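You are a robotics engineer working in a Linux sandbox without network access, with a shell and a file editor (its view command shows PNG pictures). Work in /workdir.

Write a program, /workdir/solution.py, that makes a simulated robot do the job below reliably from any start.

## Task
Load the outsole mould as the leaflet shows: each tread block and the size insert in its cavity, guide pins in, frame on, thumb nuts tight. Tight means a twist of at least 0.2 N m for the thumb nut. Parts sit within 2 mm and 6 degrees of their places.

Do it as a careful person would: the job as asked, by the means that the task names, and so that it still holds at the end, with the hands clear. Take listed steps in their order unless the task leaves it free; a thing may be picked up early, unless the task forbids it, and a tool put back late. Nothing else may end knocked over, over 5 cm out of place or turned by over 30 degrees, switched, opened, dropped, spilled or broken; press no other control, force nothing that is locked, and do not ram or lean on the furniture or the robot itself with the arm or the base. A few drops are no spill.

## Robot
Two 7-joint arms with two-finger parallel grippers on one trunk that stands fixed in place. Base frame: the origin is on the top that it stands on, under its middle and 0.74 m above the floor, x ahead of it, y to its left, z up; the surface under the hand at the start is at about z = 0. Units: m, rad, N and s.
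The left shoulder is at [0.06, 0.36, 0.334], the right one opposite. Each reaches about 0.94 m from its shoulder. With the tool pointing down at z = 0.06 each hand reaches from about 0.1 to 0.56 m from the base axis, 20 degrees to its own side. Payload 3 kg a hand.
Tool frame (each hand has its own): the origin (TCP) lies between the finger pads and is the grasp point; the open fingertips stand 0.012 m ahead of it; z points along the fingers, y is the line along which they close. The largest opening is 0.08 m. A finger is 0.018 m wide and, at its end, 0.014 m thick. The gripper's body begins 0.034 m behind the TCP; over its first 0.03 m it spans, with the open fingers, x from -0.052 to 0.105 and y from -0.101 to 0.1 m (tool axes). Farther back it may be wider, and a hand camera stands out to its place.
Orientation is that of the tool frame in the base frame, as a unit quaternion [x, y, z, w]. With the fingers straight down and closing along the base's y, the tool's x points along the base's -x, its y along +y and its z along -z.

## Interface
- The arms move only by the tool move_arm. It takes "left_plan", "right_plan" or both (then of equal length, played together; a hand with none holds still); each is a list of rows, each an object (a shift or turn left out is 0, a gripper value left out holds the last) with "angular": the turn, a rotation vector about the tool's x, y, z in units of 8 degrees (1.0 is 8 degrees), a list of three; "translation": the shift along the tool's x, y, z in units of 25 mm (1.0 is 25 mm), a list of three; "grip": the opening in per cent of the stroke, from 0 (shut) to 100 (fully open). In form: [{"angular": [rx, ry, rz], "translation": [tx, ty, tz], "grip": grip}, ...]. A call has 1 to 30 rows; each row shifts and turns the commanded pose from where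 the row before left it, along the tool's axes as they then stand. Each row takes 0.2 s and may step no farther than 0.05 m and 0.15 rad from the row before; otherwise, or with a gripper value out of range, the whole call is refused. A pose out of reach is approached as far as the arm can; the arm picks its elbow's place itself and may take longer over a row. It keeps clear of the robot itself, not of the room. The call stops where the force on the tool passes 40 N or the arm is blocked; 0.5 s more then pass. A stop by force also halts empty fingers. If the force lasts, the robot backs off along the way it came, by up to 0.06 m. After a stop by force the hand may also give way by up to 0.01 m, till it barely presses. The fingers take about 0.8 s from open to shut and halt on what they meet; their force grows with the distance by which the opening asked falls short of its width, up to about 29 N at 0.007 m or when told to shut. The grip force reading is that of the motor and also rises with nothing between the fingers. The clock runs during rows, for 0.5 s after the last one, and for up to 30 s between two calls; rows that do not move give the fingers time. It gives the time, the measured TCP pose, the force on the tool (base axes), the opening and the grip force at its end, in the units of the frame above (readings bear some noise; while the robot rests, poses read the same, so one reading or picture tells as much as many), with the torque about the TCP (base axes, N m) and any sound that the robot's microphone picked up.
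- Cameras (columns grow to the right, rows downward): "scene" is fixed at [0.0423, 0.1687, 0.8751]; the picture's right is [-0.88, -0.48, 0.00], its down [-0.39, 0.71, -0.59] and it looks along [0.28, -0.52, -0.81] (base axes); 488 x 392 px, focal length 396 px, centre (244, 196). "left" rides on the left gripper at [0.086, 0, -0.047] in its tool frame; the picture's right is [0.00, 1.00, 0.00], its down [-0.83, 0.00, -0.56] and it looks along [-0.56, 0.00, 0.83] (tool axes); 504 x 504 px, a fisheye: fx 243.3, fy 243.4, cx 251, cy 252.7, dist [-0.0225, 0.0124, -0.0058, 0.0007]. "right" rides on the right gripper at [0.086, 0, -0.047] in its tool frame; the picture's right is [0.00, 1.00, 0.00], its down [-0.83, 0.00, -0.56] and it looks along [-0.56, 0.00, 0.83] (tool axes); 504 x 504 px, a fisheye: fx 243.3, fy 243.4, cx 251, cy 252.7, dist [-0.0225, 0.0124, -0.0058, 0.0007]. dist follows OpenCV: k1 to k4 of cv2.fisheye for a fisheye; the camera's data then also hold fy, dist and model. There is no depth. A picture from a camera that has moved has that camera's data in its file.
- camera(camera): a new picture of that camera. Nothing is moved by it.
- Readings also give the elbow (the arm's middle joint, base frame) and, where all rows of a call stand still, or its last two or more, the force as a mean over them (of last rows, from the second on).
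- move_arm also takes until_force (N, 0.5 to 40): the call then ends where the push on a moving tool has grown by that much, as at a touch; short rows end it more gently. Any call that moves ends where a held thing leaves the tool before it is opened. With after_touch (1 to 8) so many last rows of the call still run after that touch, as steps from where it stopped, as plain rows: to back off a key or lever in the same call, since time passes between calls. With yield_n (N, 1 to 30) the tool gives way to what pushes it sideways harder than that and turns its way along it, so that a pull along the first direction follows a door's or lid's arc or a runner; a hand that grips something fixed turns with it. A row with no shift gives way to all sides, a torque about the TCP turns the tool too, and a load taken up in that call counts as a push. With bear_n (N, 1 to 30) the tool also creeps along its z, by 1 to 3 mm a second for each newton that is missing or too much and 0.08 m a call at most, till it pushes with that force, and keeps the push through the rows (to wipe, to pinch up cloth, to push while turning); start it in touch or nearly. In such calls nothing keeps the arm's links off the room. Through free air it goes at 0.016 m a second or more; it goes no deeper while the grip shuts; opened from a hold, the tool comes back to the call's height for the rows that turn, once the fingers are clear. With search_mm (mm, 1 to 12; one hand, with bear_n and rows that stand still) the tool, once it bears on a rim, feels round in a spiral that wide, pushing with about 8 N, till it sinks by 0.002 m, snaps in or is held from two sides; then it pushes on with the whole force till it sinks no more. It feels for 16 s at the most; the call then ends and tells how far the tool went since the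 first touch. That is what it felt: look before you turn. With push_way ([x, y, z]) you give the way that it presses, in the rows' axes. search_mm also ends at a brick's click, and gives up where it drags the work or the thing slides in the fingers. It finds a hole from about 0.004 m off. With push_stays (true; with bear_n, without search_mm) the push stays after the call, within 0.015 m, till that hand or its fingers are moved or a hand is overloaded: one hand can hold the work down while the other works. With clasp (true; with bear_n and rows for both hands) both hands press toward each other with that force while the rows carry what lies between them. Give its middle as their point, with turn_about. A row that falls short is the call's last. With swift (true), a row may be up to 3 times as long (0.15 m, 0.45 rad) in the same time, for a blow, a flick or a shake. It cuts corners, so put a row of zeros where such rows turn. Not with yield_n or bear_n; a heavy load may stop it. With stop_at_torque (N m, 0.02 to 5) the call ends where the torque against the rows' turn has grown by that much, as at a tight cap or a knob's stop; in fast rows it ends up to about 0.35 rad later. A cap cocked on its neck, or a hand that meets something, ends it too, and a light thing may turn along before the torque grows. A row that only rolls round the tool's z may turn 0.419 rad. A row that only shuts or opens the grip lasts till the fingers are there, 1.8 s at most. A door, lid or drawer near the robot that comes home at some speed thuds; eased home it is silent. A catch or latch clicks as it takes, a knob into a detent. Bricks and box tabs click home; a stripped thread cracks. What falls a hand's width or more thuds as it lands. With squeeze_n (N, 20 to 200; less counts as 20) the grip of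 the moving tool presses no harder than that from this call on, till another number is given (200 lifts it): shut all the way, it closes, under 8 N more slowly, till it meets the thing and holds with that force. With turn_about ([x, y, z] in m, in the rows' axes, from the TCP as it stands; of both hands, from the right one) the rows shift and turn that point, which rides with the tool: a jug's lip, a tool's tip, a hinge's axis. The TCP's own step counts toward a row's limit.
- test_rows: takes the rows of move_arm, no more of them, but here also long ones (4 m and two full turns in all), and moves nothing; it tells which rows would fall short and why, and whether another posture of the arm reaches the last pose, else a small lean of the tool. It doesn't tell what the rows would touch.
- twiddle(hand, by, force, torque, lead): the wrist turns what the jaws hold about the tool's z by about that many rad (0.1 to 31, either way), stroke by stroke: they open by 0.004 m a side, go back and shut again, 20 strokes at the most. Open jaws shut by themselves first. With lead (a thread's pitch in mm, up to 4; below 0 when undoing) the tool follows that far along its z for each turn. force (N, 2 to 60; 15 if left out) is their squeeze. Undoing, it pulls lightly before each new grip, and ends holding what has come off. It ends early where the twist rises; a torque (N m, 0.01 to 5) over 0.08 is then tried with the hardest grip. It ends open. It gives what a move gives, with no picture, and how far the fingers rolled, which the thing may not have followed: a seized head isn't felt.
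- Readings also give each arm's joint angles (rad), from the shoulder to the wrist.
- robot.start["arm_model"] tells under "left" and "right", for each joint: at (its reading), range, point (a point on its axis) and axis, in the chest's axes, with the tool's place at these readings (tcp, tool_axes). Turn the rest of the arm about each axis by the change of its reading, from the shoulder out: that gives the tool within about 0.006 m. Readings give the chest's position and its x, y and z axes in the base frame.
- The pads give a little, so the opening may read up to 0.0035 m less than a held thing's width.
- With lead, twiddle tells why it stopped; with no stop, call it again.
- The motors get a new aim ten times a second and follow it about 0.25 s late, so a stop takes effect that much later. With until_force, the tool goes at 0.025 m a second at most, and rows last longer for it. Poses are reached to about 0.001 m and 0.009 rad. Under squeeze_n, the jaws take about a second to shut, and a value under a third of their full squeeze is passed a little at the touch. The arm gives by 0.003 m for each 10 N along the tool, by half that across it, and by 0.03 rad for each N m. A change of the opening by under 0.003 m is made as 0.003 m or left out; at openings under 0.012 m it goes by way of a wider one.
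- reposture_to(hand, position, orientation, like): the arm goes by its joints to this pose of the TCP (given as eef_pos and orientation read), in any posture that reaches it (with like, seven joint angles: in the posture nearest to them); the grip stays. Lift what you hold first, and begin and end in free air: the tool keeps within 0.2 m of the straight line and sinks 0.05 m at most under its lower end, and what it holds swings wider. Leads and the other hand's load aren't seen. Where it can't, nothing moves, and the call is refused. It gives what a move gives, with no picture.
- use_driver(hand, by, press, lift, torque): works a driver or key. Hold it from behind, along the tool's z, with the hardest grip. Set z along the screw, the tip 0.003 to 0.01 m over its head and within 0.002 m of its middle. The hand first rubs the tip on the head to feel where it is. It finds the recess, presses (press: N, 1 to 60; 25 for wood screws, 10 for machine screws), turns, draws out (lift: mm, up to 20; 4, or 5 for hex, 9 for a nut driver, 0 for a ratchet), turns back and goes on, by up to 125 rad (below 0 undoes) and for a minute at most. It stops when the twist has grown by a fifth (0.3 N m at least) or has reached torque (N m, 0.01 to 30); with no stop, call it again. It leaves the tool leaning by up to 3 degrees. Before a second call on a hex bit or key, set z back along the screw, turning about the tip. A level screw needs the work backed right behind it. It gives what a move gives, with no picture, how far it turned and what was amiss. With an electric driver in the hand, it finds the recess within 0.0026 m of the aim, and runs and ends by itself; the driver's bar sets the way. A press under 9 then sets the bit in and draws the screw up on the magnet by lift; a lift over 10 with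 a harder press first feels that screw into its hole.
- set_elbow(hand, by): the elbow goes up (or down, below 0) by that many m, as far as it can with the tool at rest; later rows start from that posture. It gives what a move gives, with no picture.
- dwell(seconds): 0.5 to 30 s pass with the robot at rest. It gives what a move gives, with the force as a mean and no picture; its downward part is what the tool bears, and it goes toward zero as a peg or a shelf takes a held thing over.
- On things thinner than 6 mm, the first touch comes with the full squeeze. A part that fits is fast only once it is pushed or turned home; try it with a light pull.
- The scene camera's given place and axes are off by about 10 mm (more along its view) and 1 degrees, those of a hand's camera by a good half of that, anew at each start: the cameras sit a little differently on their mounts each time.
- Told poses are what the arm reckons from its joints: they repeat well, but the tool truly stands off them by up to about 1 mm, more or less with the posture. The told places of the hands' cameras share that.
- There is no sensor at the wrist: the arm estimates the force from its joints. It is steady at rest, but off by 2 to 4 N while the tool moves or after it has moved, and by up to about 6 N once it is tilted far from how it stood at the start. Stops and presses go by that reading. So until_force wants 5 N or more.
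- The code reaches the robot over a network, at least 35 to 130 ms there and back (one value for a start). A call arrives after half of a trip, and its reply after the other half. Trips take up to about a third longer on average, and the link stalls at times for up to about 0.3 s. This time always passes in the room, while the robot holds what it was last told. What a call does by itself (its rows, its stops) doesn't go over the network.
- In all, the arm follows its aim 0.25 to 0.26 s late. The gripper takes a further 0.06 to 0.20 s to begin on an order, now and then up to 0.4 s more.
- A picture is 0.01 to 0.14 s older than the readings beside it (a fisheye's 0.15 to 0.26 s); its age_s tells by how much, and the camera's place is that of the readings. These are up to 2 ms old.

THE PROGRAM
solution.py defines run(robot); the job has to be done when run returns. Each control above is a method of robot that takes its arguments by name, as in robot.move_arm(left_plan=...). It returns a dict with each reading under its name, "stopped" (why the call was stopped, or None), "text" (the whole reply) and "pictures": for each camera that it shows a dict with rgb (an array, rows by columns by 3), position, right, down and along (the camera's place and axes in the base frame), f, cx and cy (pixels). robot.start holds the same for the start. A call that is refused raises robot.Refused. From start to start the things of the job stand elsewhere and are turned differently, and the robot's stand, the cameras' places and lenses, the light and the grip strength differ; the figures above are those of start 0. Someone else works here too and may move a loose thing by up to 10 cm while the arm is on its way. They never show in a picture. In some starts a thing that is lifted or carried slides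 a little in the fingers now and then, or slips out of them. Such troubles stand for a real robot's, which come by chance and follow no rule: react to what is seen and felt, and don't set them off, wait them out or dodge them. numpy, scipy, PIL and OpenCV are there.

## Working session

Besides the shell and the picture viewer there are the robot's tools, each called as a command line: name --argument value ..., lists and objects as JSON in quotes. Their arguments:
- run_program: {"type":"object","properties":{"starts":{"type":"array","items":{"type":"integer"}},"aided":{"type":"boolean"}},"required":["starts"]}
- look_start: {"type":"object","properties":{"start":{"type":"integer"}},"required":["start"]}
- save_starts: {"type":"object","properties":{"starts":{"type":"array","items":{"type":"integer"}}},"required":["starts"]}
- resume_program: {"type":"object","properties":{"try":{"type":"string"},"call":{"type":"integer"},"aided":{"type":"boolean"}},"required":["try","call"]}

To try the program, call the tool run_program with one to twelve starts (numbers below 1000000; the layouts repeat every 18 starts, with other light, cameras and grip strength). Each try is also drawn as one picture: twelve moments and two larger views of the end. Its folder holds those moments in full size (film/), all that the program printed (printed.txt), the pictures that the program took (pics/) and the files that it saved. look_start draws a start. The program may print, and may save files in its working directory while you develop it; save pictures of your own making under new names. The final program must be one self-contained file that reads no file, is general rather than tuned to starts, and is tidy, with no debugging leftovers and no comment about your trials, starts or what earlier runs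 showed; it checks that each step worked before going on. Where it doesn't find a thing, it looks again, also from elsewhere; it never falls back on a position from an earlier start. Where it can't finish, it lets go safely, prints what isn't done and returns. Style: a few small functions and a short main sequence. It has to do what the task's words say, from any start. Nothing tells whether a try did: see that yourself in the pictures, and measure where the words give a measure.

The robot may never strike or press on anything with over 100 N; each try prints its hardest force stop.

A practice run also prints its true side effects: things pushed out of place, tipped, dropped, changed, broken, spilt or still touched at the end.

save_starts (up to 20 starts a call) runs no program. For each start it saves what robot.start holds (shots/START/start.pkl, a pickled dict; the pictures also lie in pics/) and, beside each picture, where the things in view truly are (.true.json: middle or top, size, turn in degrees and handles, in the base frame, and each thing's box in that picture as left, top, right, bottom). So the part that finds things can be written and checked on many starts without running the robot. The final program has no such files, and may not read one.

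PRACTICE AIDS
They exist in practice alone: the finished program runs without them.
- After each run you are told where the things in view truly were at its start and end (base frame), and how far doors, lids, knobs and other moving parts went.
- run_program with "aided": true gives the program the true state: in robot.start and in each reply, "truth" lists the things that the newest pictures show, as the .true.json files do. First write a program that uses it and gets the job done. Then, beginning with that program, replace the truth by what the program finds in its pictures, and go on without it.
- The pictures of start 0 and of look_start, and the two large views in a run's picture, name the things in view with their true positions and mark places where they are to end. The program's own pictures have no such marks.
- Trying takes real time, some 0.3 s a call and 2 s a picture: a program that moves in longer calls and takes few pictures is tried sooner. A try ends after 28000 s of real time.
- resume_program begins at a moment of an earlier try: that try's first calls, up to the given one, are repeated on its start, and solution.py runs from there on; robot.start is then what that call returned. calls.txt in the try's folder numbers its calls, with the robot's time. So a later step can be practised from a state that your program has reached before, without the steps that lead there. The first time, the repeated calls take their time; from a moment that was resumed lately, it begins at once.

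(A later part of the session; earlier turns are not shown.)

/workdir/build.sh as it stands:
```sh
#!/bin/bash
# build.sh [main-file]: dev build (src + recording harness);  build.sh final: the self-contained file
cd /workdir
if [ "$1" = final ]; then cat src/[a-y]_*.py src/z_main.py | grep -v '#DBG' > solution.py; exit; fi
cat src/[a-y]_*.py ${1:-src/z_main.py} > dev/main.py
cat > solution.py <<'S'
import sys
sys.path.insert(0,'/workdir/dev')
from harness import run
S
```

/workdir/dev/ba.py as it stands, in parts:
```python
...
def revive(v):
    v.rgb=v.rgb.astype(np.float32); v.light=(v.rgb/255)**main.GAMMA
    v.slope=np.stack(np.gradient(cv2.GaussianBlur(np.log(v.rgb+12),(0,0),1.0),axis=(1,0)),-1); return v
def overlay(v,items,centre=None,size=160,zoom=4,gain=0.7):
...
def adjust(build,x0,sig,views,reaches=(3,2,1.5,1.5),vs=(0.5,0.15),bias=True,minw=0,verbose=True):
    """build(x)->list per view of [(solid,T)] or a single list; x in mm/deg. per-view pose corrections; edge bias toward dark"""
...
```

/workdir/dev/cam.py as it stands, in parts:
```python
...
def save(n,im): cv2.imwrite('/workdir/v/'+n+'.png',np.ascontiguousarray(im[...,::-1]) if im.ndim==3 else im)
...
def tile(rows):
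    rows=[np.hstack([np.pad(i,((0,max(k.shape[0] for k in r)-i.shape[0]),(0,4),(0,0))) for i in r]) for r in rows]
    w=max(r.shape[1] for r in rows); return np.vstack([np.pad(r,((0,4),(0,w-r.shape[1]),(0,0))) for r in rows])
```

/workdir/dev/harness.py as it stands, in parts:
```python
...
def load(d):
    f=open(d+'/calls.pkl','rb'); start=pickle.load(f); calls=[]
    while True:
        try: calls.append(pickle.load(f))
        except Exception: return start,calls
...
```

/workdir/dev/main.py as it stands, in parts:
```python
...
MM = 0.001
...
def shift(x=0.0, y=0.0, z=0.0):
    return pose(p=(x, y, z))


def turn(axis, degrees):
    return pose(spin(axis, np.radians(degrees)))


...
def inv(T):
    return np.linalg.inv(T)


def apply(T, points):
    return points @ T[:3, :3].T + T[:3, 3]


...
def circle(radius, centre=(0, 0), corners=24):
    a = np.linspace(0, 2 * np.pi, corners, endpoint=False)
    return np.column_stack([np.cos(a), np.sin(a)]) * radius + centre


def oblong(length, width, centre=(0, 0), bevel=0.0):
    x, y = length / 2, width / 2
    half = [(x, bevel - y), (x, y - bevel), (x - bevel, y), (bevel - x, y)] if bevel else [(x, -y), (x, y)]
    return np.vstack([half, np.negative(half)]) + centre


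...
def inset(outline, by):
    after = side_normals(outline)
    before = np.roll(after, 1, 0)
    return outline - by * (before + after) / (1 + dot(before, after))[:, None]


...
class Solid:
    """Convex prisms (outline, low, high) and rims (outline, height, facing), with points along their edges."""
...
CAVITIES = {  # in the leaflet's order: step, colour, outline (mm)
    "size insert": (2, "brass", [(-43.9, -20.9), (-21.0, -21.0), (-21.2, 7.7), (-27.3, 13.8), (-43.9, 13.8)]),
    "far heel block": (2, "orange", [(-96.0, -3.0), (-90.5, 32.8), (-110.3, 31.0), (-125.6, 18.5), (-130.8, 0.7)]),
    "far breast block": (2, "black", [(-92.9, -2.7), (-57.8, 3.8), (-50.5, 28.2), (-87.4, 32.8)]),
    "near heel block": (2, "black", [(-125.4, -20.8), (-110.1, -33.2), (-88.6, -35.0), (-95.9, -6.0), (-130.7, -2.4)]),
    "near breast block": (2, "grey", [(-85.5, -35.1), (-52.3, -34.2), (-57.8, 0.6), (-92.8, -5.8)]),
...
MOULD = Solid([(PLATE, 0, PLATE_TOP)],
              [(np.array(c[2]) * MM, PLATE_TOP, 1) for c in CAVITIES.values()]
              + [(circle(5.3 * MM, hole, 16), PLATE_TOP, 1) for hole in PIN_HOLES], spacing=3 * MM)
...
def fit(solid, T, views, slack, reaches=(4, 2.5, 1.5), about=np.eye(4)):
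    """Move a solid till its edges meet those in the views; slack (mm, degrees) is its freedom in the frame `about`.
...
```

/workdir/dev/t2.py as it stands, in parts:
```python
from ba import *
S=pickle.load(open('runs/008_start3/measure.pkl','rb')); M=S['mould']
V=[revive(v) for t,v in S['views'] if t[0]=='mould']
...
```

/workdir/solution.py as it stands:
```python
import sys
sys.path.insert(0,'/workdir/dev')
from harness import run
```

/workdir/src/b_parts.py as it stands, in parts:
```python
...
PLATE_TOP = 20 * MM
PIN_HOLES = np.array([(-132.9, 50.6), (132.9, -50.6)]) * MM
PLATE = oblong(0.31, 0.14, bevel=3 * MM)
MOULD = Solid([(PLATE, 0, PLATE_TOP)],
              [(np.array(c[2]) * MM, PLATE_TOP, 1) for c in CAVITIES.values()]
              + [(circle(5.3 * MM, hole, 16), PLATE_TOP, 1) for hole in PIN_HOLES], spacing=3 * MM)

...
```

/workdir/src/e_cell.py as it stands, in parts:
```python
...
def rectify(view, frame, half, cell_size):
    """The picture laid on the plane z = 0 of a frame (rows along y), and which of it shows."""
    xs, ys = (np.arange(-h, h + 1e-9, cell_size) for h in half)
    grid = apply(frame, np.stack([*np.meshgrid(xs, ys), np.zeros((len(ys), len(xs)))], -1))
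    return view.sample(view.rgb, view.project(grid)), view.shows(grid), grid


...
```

View /workdir/v/a.png

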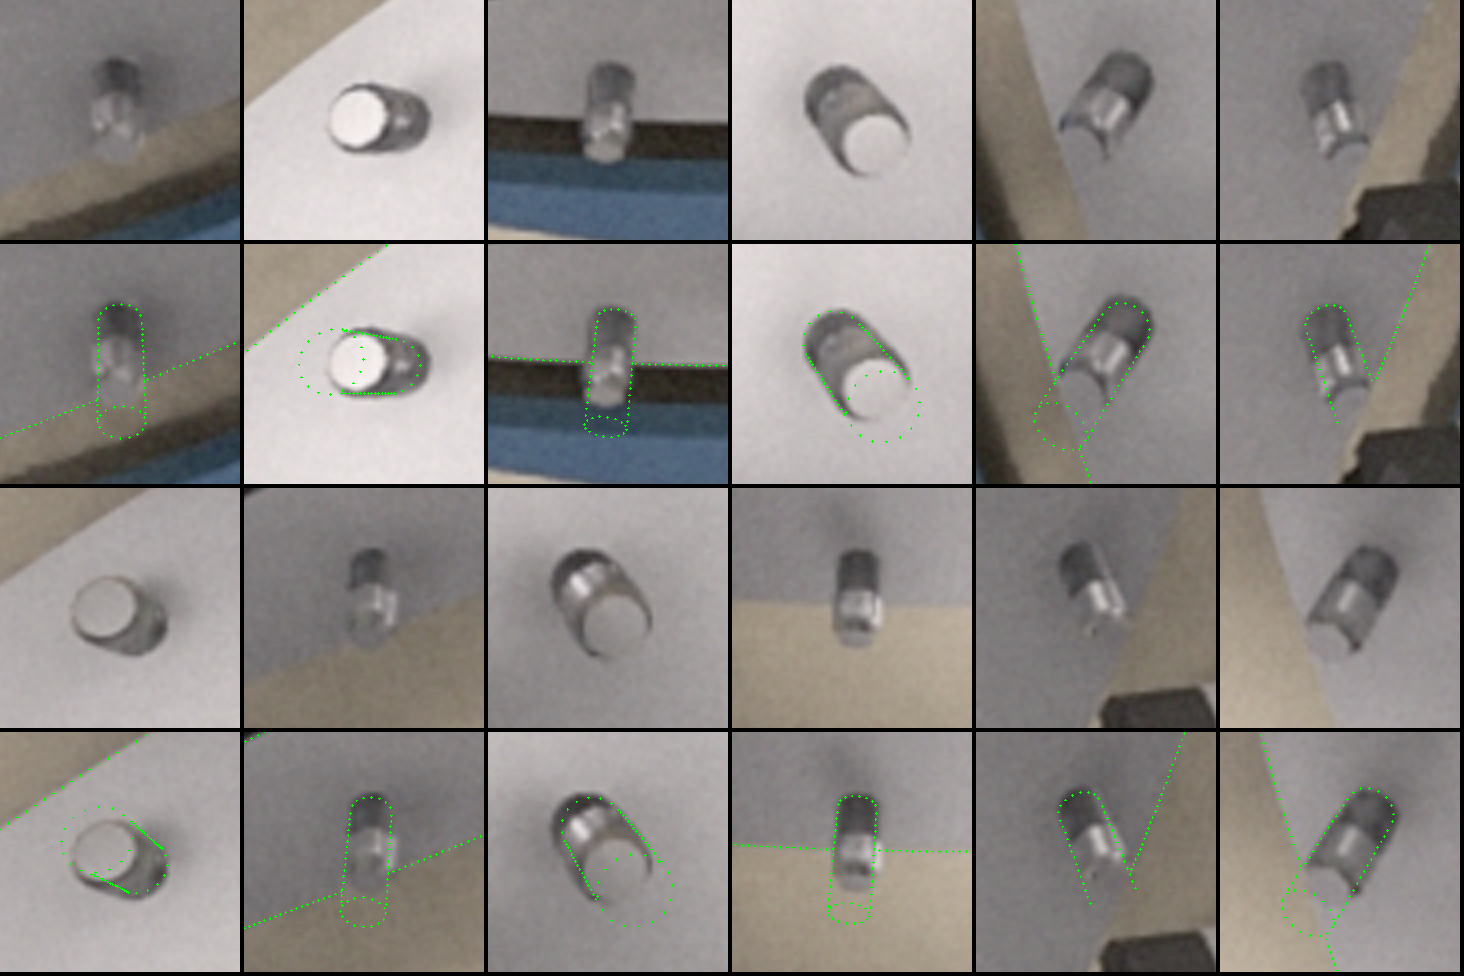

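```bash
cd /workdir/dev && cat > t3.py <<'E'
from ba import *
S=pickle.load(open('runs/008_start3/measure.pkl','rb')); M=S['mould']
V=[revive(v) for t,v in S['views'] if t[0]=='mould']
x1=pickle.load(open('mould1.pkl','rb'))
for v in V:
    T,sh=fit(MOULD,M,[v],(2,2,2,.5,.5,1)); v.pose=M@inv(T)@v.pose
M=M@shift(*x1[2:4]*MM)
names=list(CAVITIES); n=[len(CAVITIES[k][2]) for k in names]; cut=np.cumsum(n)[:-1]
x0=np.concatenate([[310,140,0,0,4, -130,51,135,-50,5.3, -5,56,-45,-56,3.9,37],((x1[16:].reshape(-1,2)-x1[2:4])/1.0025).ravel()])
def build(x):
    x=x*MM; polys=np.split(x[16:].reshape(-1,2),cut)
    return [(Solid([(oblong(x[0],x[1],x[2:4],x[4]),0,.02),(circle(x[14],x[10:12],16),.02,x[15]),(circle(x[14],x[12:14],16),.02,x[15])],[(p,.02,1) for p in polys]+[(circle(x[9],h,16),.02,1) for h in x[5:9].reshape(2,2)],spacing=1.2345*MM),M)]
sig=np.concatenate([[0,0,0,0,1,1,1,1,1,1,3,3,3,3,1,3],np.full(len(x0)-16,2)])
x,sd,E=adjust(build,x0,sig,V,(3,2,2,1.5,1.5),vs=(2,0.5),minw=0.5)
print(x[:16],sd[:16]); print(E*1000)
for k,p in zip(names,np.split(x[16:].reshape(-1,2),cut)): print(k,p.round(2).tolist(),np.ptp(p,axis=0))
pickle.dump(x,open('mould2.pkl','wb'))
it=build(x)
save('a',tile([[overlay(v,it,apply(M,np.array([*x[j:j+2]*MM,.03])),60,4) for v in (V[1],V[5],V[9],V[10],V[11],V[12])] for j in (10,12)]))
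F=[revive(v) for t,v in S['views'] if t[0]=='frame']
from cam import *
TF=shift(0.413,-0.048,0.02)@turn(Z,-91)
acc=[];ws=[]
for v in F:
    im,seen,g=rectify(v,TF,(0.165,0.08),0.00025); w=seen/np.linalg.norm(g-v.eye,axis=-1)**30
    acc.append(im*w[...,None]); ws.append(w)
im=(sum(acc)/sum(ws)[...,None]).clip(0,255).astype(np.uint8)[::-1].copy()
for u in range(-160,161,20): cv2.line(im,(660+4*u,0),(660+4*u,640),(255,255,0),1); cv2.putText(im,str(u),(662+4*u,12),0,.4,(255,0,0))
for w in range(-60,61,20): cv2.line(im,(0,320-4*w),(1320,320-4*w),(255,255,0),1); cv2.putText(im,str(w),(2,318-4*w),0,.4,(255,0,0))
save('b',im)
E
time python t3.py
```

```text
bias 0.036 rms [0.15 0.17 0.18 0.15 0.14 0.16 0.16 0.15 0.17 0.16 0.16 0.19 0.19]
[ 310.    140.      0.      0.      3.98 -130.05   50.99  135.03  -49.98    5.37   -4.99   55.79  -45.31  -55.84    3.47   35.82] [0.   0.   0.   0.   0.05 0.03 0.03 0.04 0.03 0.02 0.09 0.16 0.08 0.18 0.07 0.12]
[[-0.21  0.57  0.31  3.97 -0.55 -0.2 ]
 [ 0.22  0.29  0.41  3.13 -2.45 -0.51]
 [ 0.29  0.34  0.3   4.21 -1.91 -0.55]
 [ 0.37  0.17  0.08  2.27 -1.19 -0.06]
 [-0.3  -0.31  0.51 -3.46  0.28  1.41]
 [-0.39 -0.47  0.18 -3.62  2.58  2.21]
 [ 0.45 -0.42  0.62 -3.23 -0.71 -0.18]
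 [-0.52 -0.83  0.54 -3.6   5.48  4.12]
 [ 0.11 -0.03  0.19  1.5  -0.23 -0.13]
 [-0.    0.19  0.3   1.46 -0.52  0.46]
 [-0.03 -0.09  0.51 -1.48  0.69  0.43]
 [-0.25 -0.05  0.32  0.04  2.24  2.14]
 [ 0.38  0.08  0.45  0.01 -3.2  -1.28]]
size insert [[-41.38, -20.43], [-18.62, -20.4], [-18.66, 8.19], [-24.88, 14.35], [-41.44, 14.38]] [22.82 34.81]
far heel block [[-93.33, -2.37], [-87.82, 33.31], [-107.47, 31.5], [-122.74, 19.08], [-128.04, 1.28]] [40.22 35.68]
far breast block [[-90.21, -2.13], [-55.22, 4.27], [-48.03, 28.71], [-84.78, 33.27]] [42.18 35.4 ]
near heel block [[-122.7, -20.15], [-107.52, -32.52], [-85.99, -34.32], [-93.26, -5.4], [-127.97, -1.75]] [41.99 32.57]
near breast block [[-82.84, -34.45], [-49.79, -33.52], [-55.29, 1.21], [-90.18, -5.2]] [40.39 35.66]
far waist block [[-4.78, -3.11], [32.24, 7.04], [24.87, 40.05], [-10.3, 28.92]] [42.54 43.16]
far ball block [[35.32, 7.13], [61.83, -2.01], [70.25, 46.49], [45.31, 46.46], [27.75, 40.92]] [42.5 48.5]
near waist block [[-12.15, -37.82], [25.73, -45.21], [32.22, 3.92], [-4.74, -6.24]] [44.37 49.13]
near ball block [[28.74, -45.67], [45.02, -47.47], [67.36, -42.82], [61.67, -5.15], [35.26, 3.96]] [38.61 51.43]
far front block [[64.9, -2.15], [99.61, 4.22], [96.57, 39.78], [73.2, 46.07]] [34.72 48.21]
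near front block [[70.26, -41.94], [102.4, -29.98], [99.84, 1.18], [64.73, -5.25]] [37.67 43.12]
toe block [[105.32, -28.12], [120.81, -16.04], [128.43, 4.21], [122.75, 23.0], [99.8, 38.02]] [28.63 66.14]
real	0m26.668s
user	0m30.510s
sys	0m1.695s
```

View /workdir/v/b.png

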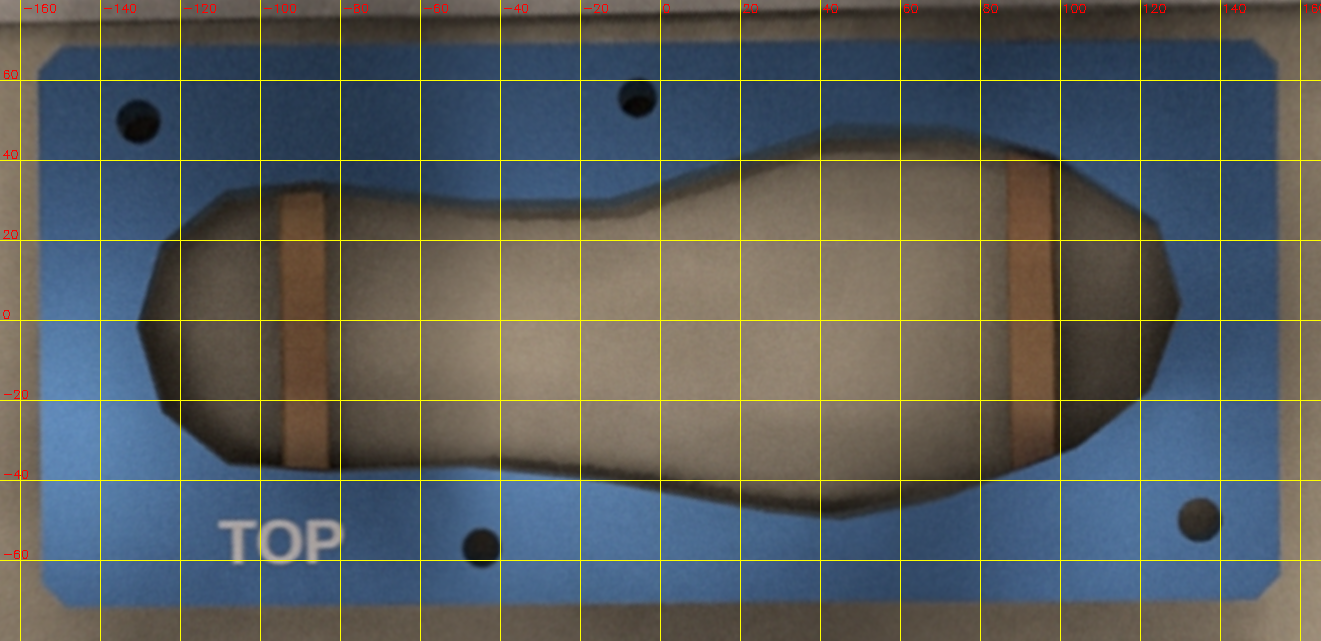

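```bash
cd /workdir/dev && cat > t4.py <<'E'
from ba import *
S=pickle.load(open('runs/008_start3/measure.pkl','rb'))
F=[revive(v) for t,v in S['views'] if t[0]=='frame']
OP=[(-130.5,1),(-124,-22),(-108,-34.5),(-85,-36.5),(-47,-35.5),(-12,-40),(45,-49.5),(68,-44.5),(104,-31.5),(122,-17),(130.5,4),(124,24),(100,40.5),(72,48),(44,48),(-12,30.5),(-47,30.5),(-85,35),(-108.5,33),(-124.5,20)]
x0=np.concatenate([[413,-48,-90.7,6,-130,51,135,-50,5.4,-5,56,-45,-56,4.8],np.ravel(OP)])
def build(x):
    T=shift(x[0]*MM,x[1]*MM,0.012)@turn(Z,x[2]); x=x*MM
    return [(Solid([(oblong(.31,.14,bevel=x[3]),0,.008)],[(x[14:].reshape(-1,2),.008,1)]+[(circle(x[8],h,16),.008,1) for h in x[4:8].reshape(2,2)]+[(circle(x[13],h,16),.008,1) for h in x[9:13].reshape(2,2)],spacing=1.2345*MM),T)]
sig=np.concatenate([[1,1,1,1,1,1,1,1,1,1,1,1,1,1],np.full(len(x0)-14,1)])
x,sd,E=adjust(build,x0,sig,F,(3,2,2,1.5,1.5),vs=(1,0.3),minw=0.5)
print(x[:14],sd[:14]); print(x[14:].reshape(-1,2).round(1).tolist())
it=build(x)
save('a',tile([[overlay(v,it,None,504,1.5) for v in F[i:i+2]] for i in (0,2)]))
E
time python t4.py
```

```text
bias -0.001 rms [0.19 0.2  0.22 0.23 0.25 0.15]
[ 412.82  -47.73  -90.53    6.02 -130.05   51.04  134.96  -50.03    5.65   -4.93   56.03  -44.96  -55.98    5.05] [0.38 0.38 0.11 0.06 0.05 0.05 0.05 0.05 0.03 0.04 0.04 0.05 0.04 0.02]
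[[-131.0, 0.1], [-124.8, -21.5], [-108.2, -35.0], [-85.2, -36.4], [-47.5, -35.9], [-13.3, -40.1], [46.1, -49.7], [68.8, -45.1], [104.3, -32.0], [122.8, -17.7], [130.9, 4.5], [124.8, 24.7], [98.8, 41.7], [72.3, 48.9], [45.2, 49.1], [-12.0, 31.0], [-46.4, 31.0], [-86.2, 36.0], [-108.5, 33.9], [-124.8, 20.7]]
real	0m6.350s
user	0m6.919s
sys	0m0.192s
```

View /workdir/v/a.png

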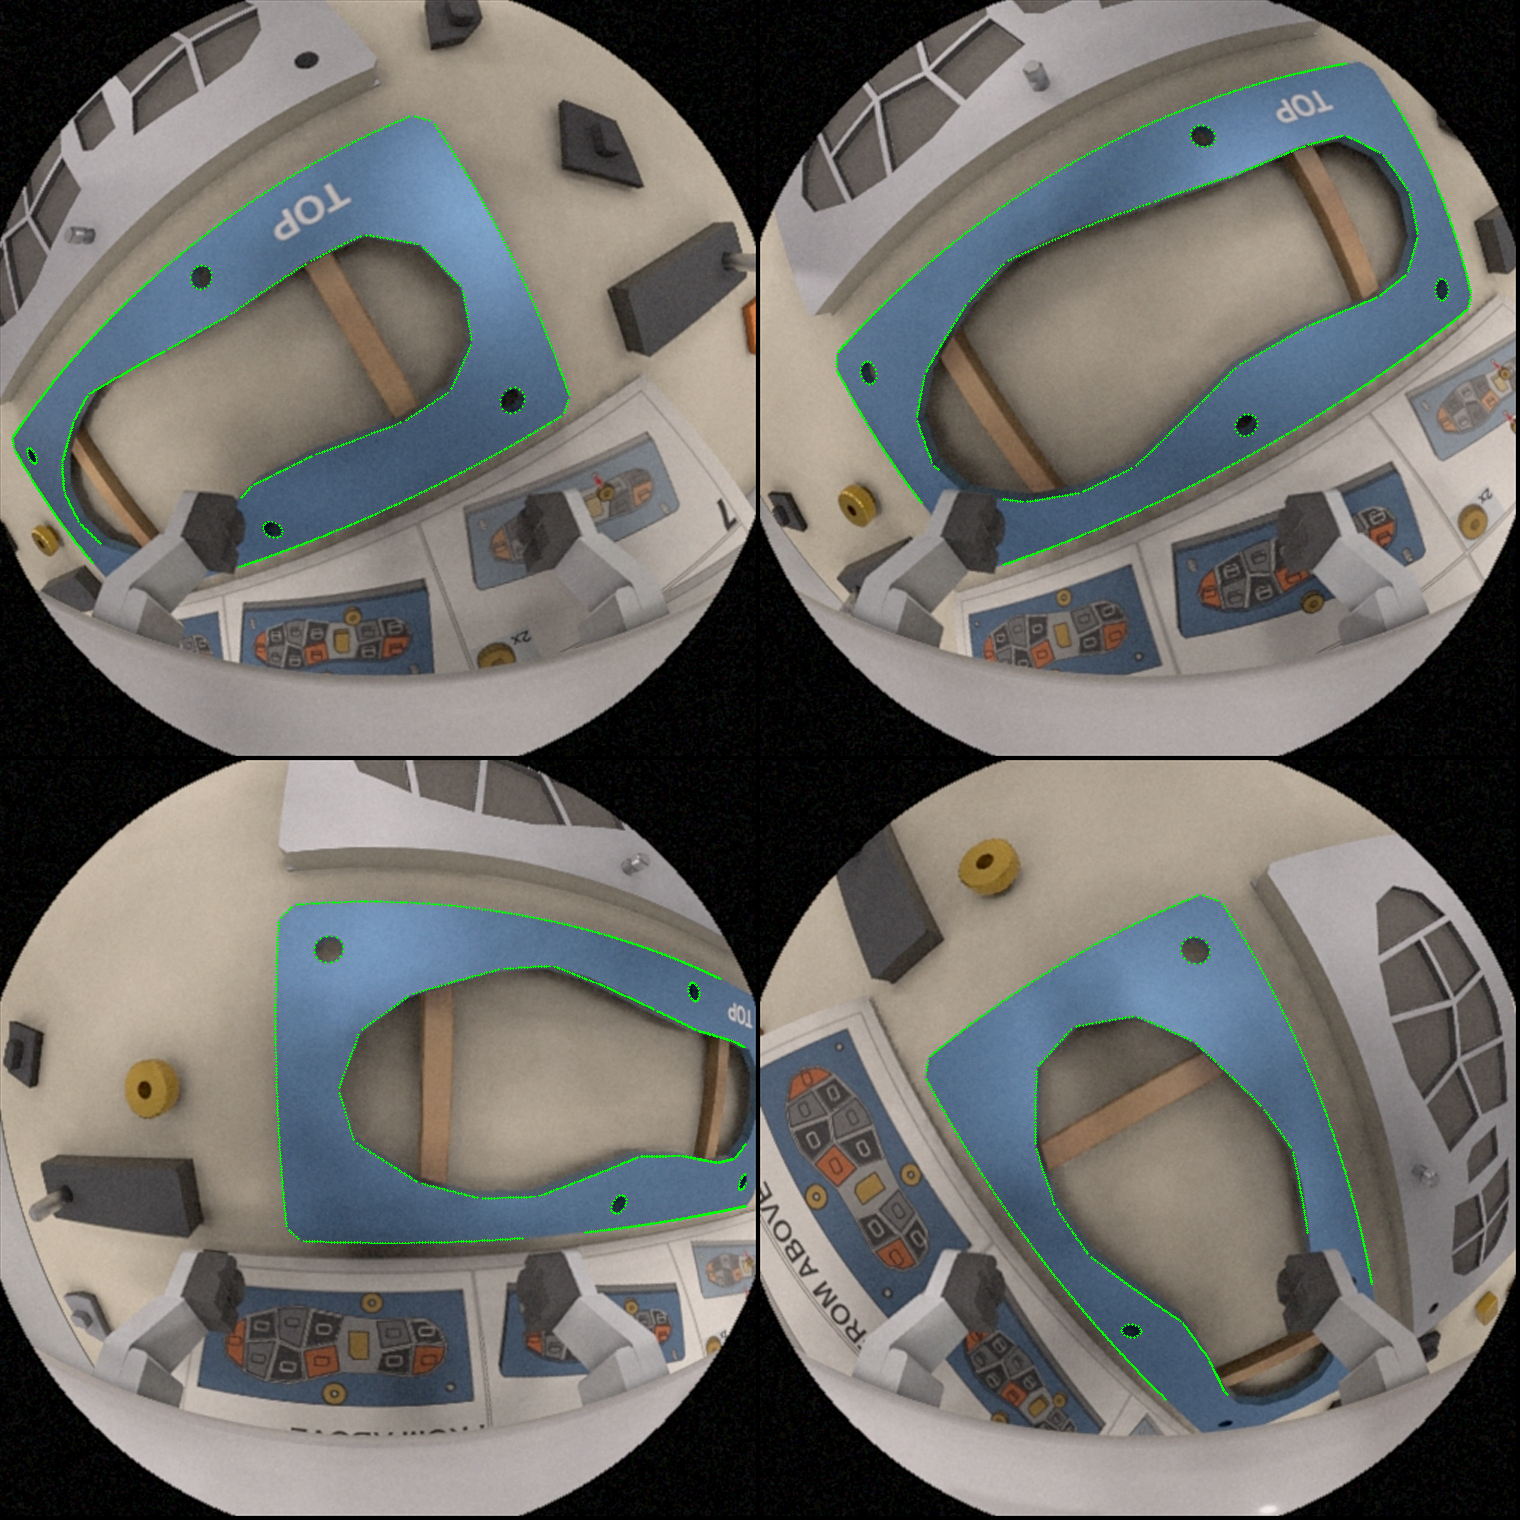

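```bash
cd /workdir/dev && python - <<'E'
import pickle,numpy as np,re,main
x=pickle.load(open('mould2.pkl','rb'))
names=list(main.CAVITIES); n=[len(main.CAVITIES[k][2]) for k in names]
s=open('../src/b_parts.py').read()
for k,p in zip(names,np.split(x[16:].reshape(-1,2),np.cumsum(n)[:-1])):
    st,col,_=main.CAVITIES[k]
    s=re.sub(r'    "%s": .*\n'%k,'    "%s": (%d, "%s", %s),\n'%(k,st,col,[tuple(a) for a in p.round(1).tolist()]),s)
s=s.replace("[(-132.9, 50.6), (132.9, -50.6)]","[(-130, 51), (135, -50)]").replace("bevel=3 * MM","bevel=4 * MM").replace("5.3 * MM","5.4 * MM")
open('../src/b_parts.py','w').write(s)
E
cd .. && ./build.sh && cd dev && cat > t5.py <<'E'
from ba import *
S=pickle.load(open('runs/008_start3/measure.pkl','rb'))
G={}
for t,v in S['views']:
    if len(t)>1: G.setdefault(str(t),(t,[]))[1].append(revive(v))
def centroid(p):
    m=cv2.moments(np.float32(p)); return np.array([m['m10'],m['m01']])/m['m00']
ims=[]
for t,V in G.values():
    if 'block' not in t[0] and 'insert' not in t[0]: continue
    name=min((k for k,c in CAVITIES.items() if c[1]==t[0].split()[0]),key=lambda k:abs(np.ptp(inset(np.array(CAVITIES[k][2]),.4),axis=0)-np.array(t[3])*1000).sum())
    P=np.array(CAVITIES[name][2]); c=centroid(P); P=P-c; mid=(P.min(0)+P.max(0))/2
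    T0=shift(*t[1][:2])@turn(Z,t[2])@shift(*-mid*MM)
    def build(x):
        T=T0@shift(*x[:2]*MM)@turn(Z,x[2]); x=x*MM
        if 'insert' in name: return [(Solid([(inset(P*MM,x[3]),0,x[10])],spacing=.7123*MM),T)]
        return [(Solid([(inset(P*MM,x[3]),0,x[4]),(oblong(x[7],x[8],x[5:7],x[9]),x[4],x[10])],spacing=.7123*MM),T)]
    x0=[0,0,0,.4,8,0,0,10,17,1.5,20 if 'block' in name else 16]
    sig=[1,1,1,.3,2 if len(V)>1 else .3,2,2,2,2,.5,1 if len(V)>1 else .01]
    x,sd,E=adjust(build,x0,sig,V,(4,3,2,2,1.5,1.5),vs=(0.5,0.15),bias=False,verbose=False)
    print(name.ljust(18),len(V),x,'size',np.ptp(inset(P,x[3]),axis=0),t[3],'mid',mid)
    ims+=[overlay(v,build(x),np.array(t[1]),130,2.3) for v in V]
save('a',tile([ims[i:i+5] for i in range(0,len(ims),5)]))
E
python t5.py
```

```text
Traceback (most recent call last):
  File "/workdir/dev/t5.py", line 11, in <module>
    name=min((k for k,c in CAVITIES.items() if c[1]==t[0].split()[0]),key=lambda k:abs(np.ptp(inset(np.array(CAVITIES[k][2]),.4),axis=0)-np.array(t[3])*1000).sum())
  File "/workdir/dev/t5.py", line 11, in <lambda>
    name=min((k for k,c in CAVITIES.items() if c[1]==t[0].split()[0]),key=lambda k:abs(np.ptp(inset(np.array(CAVITIES[k][2]),.4),axis=0)-np.array(t[3])*1000).sum())
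                                                                                       ~~~~~~~~~~~~~~~~~~~~~~~~~~~~~~~~~~~~~~~~~~~~~~~~~^~~~~~~~~~~~~~~~~~~~
ValueError: operands could not be broadcast together with shapes (2,) (3,) 
```

View /workdir/v/a.png

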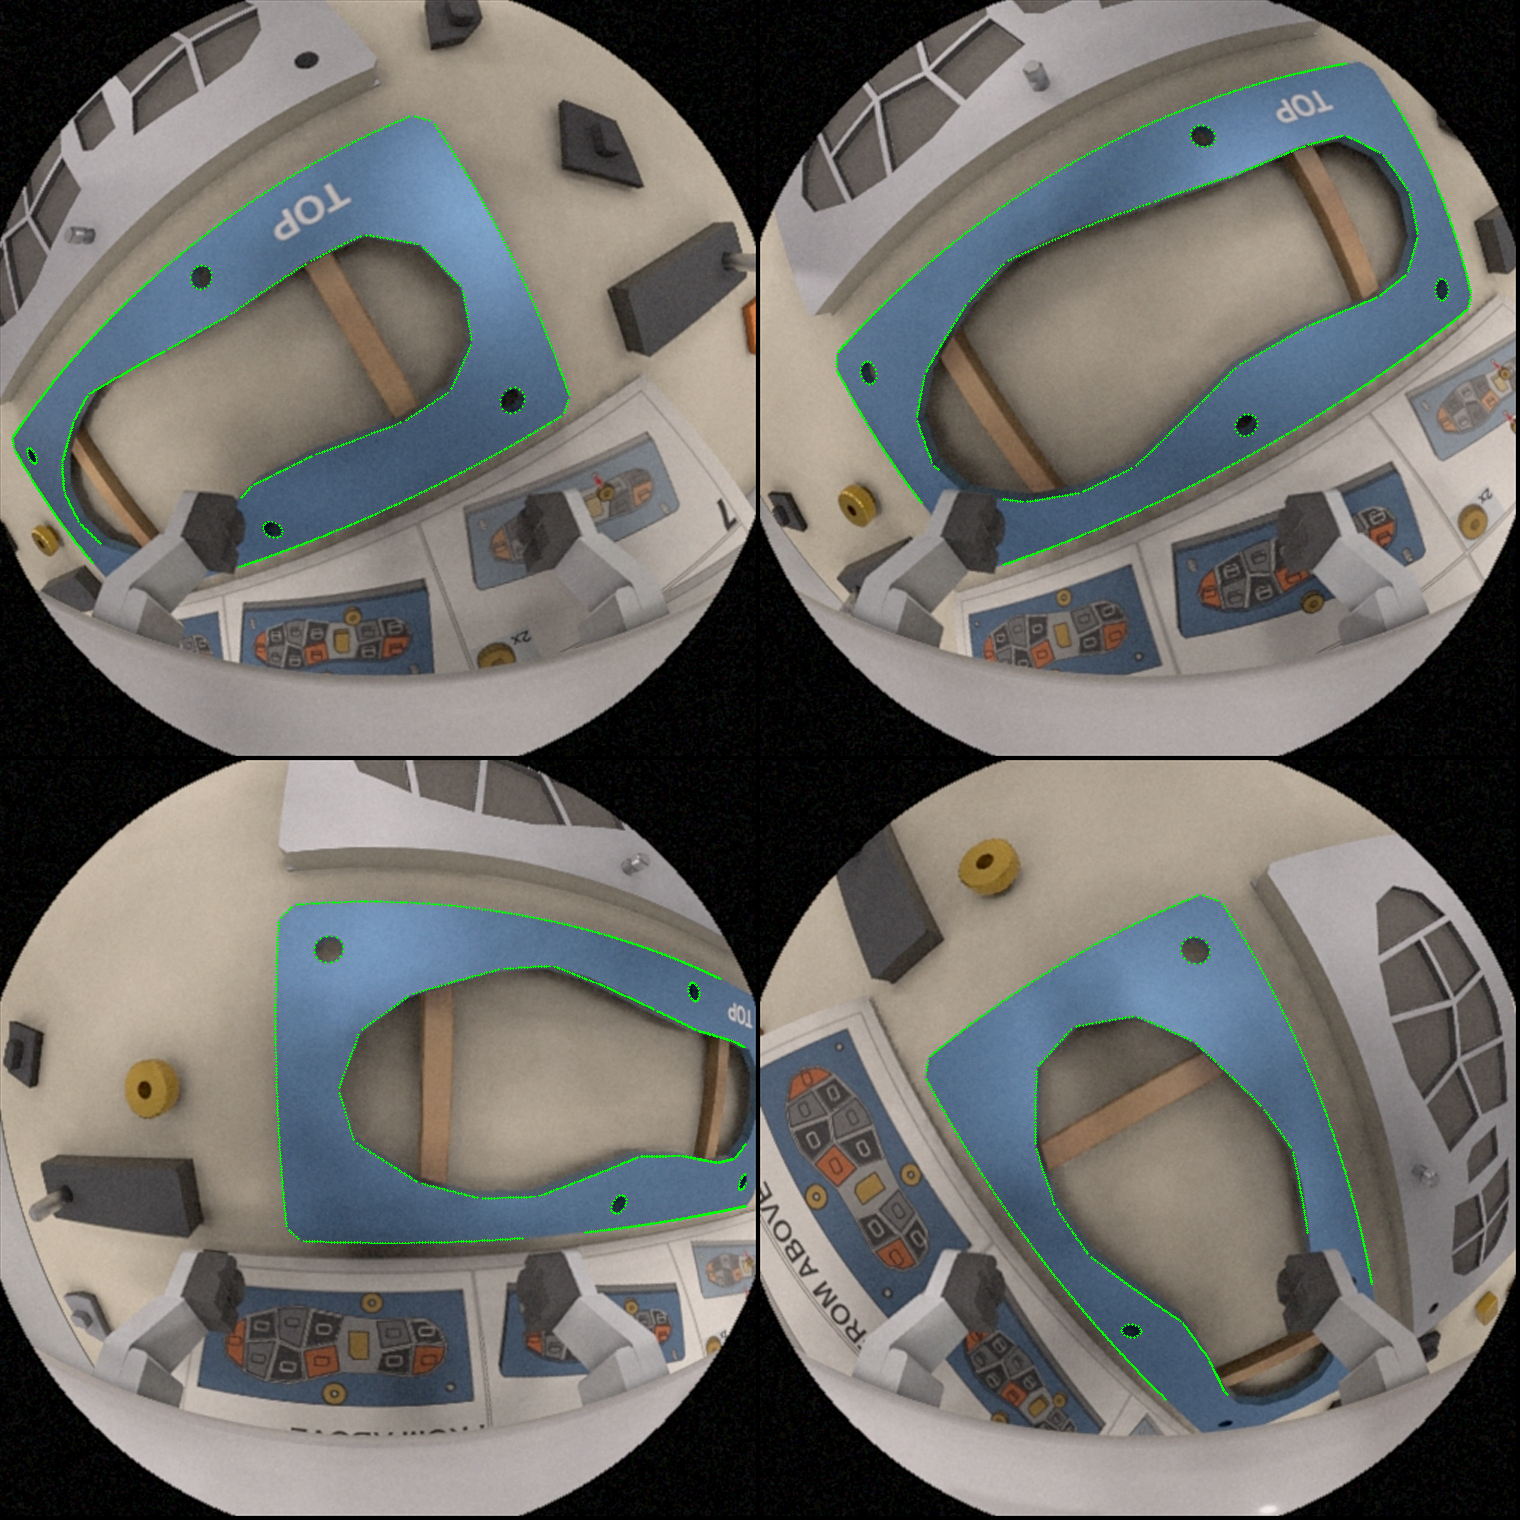

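```bash
cd /workdir/dev && sed -i 's/np.array(t\[3\])\*1000/np.array(t[3][:2])*1000/' t5.py && python t5.py
```

```text
near front block   1 [-0.26 -0.04  0.25  0.27  8.02  0.18  0.13  9.74 17.46  1.49 20.  ] size [37.12 42.42] [0.037, 0.042, 0.02] mid [-0.23 -1.4 ]
toe block          1 [ 0.3   0.95  0.02  0.32  8.12 -0.2  -1.29 11.17 17.53  1.49 20.  ] size [27.9  64.87] [0.028, 0.064, 0.02] mid [ 1.37 -0.59]
near breast block  1 [-0.65  0.45 -0.33  0.15  8.03  1.23 -0.83  9.43 17.42  1.63 20.  ] size [40.03 35.37] [0.039, 0.035, 0.02] mid [-0.88  1.07]
far ball block     3 [-0.33  0.22  0.29  0.12  6.7   0.17 -0.07 10.64 17.57  1.27 17.88] size [42.23 48.23] [0.041, 0.047, 0.02] mid [-0.8  -3.33]
far front block    1 [ 0.83  0.8  -0.14  0.21  7.98 -0.67 -1.74  9.13 17.38  1.43 20.  ] size [34.22 47.69] [0.034, 0.047, 0.02] mid [-0.52  1.26]
far breast block   1 [-0.58 -0.15 -0.2   0.27  8.01  1.02  0.47  9.91 16.97  1.48 20.  ] size [41.52 34.76] [0.041, 0.034, 0.02] mid [ 1.5  -0.71]
near heel block    4 [ 0.13  0.13 -0.06  0.17  6.7   0.23  0.04 10.96 17.02  2.15 18.12] size [41.55 32.22] [0.041, 0.031, 0.02] mid [-0.94 -0.58]
size insert        4 [-0.08 -0.12  0.42  0.27  8.    0.    0.   10.   17.    1.5  13.84] size [22.25 34.25] [0.022, 0.034, 0.016] mid [0.26 0.42]
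near waist block   4 [-0.51  0.42 -0.13  0.04  6.48 -0.   -0.62 11.1  17.55  1.71 17.15] size [44.21 49.  ] [0.043, 0.048, 0.02] mid [-1.52  0.98]
far waist block    1 [-0.19 -0.03  0.31  0.24  7.74 -1.52 -0.59  9.54 16.86  1.58 20.  ] size [41.94 42.49] [0.041, 0.042, 0.02] mid [0.29 0.32]
```

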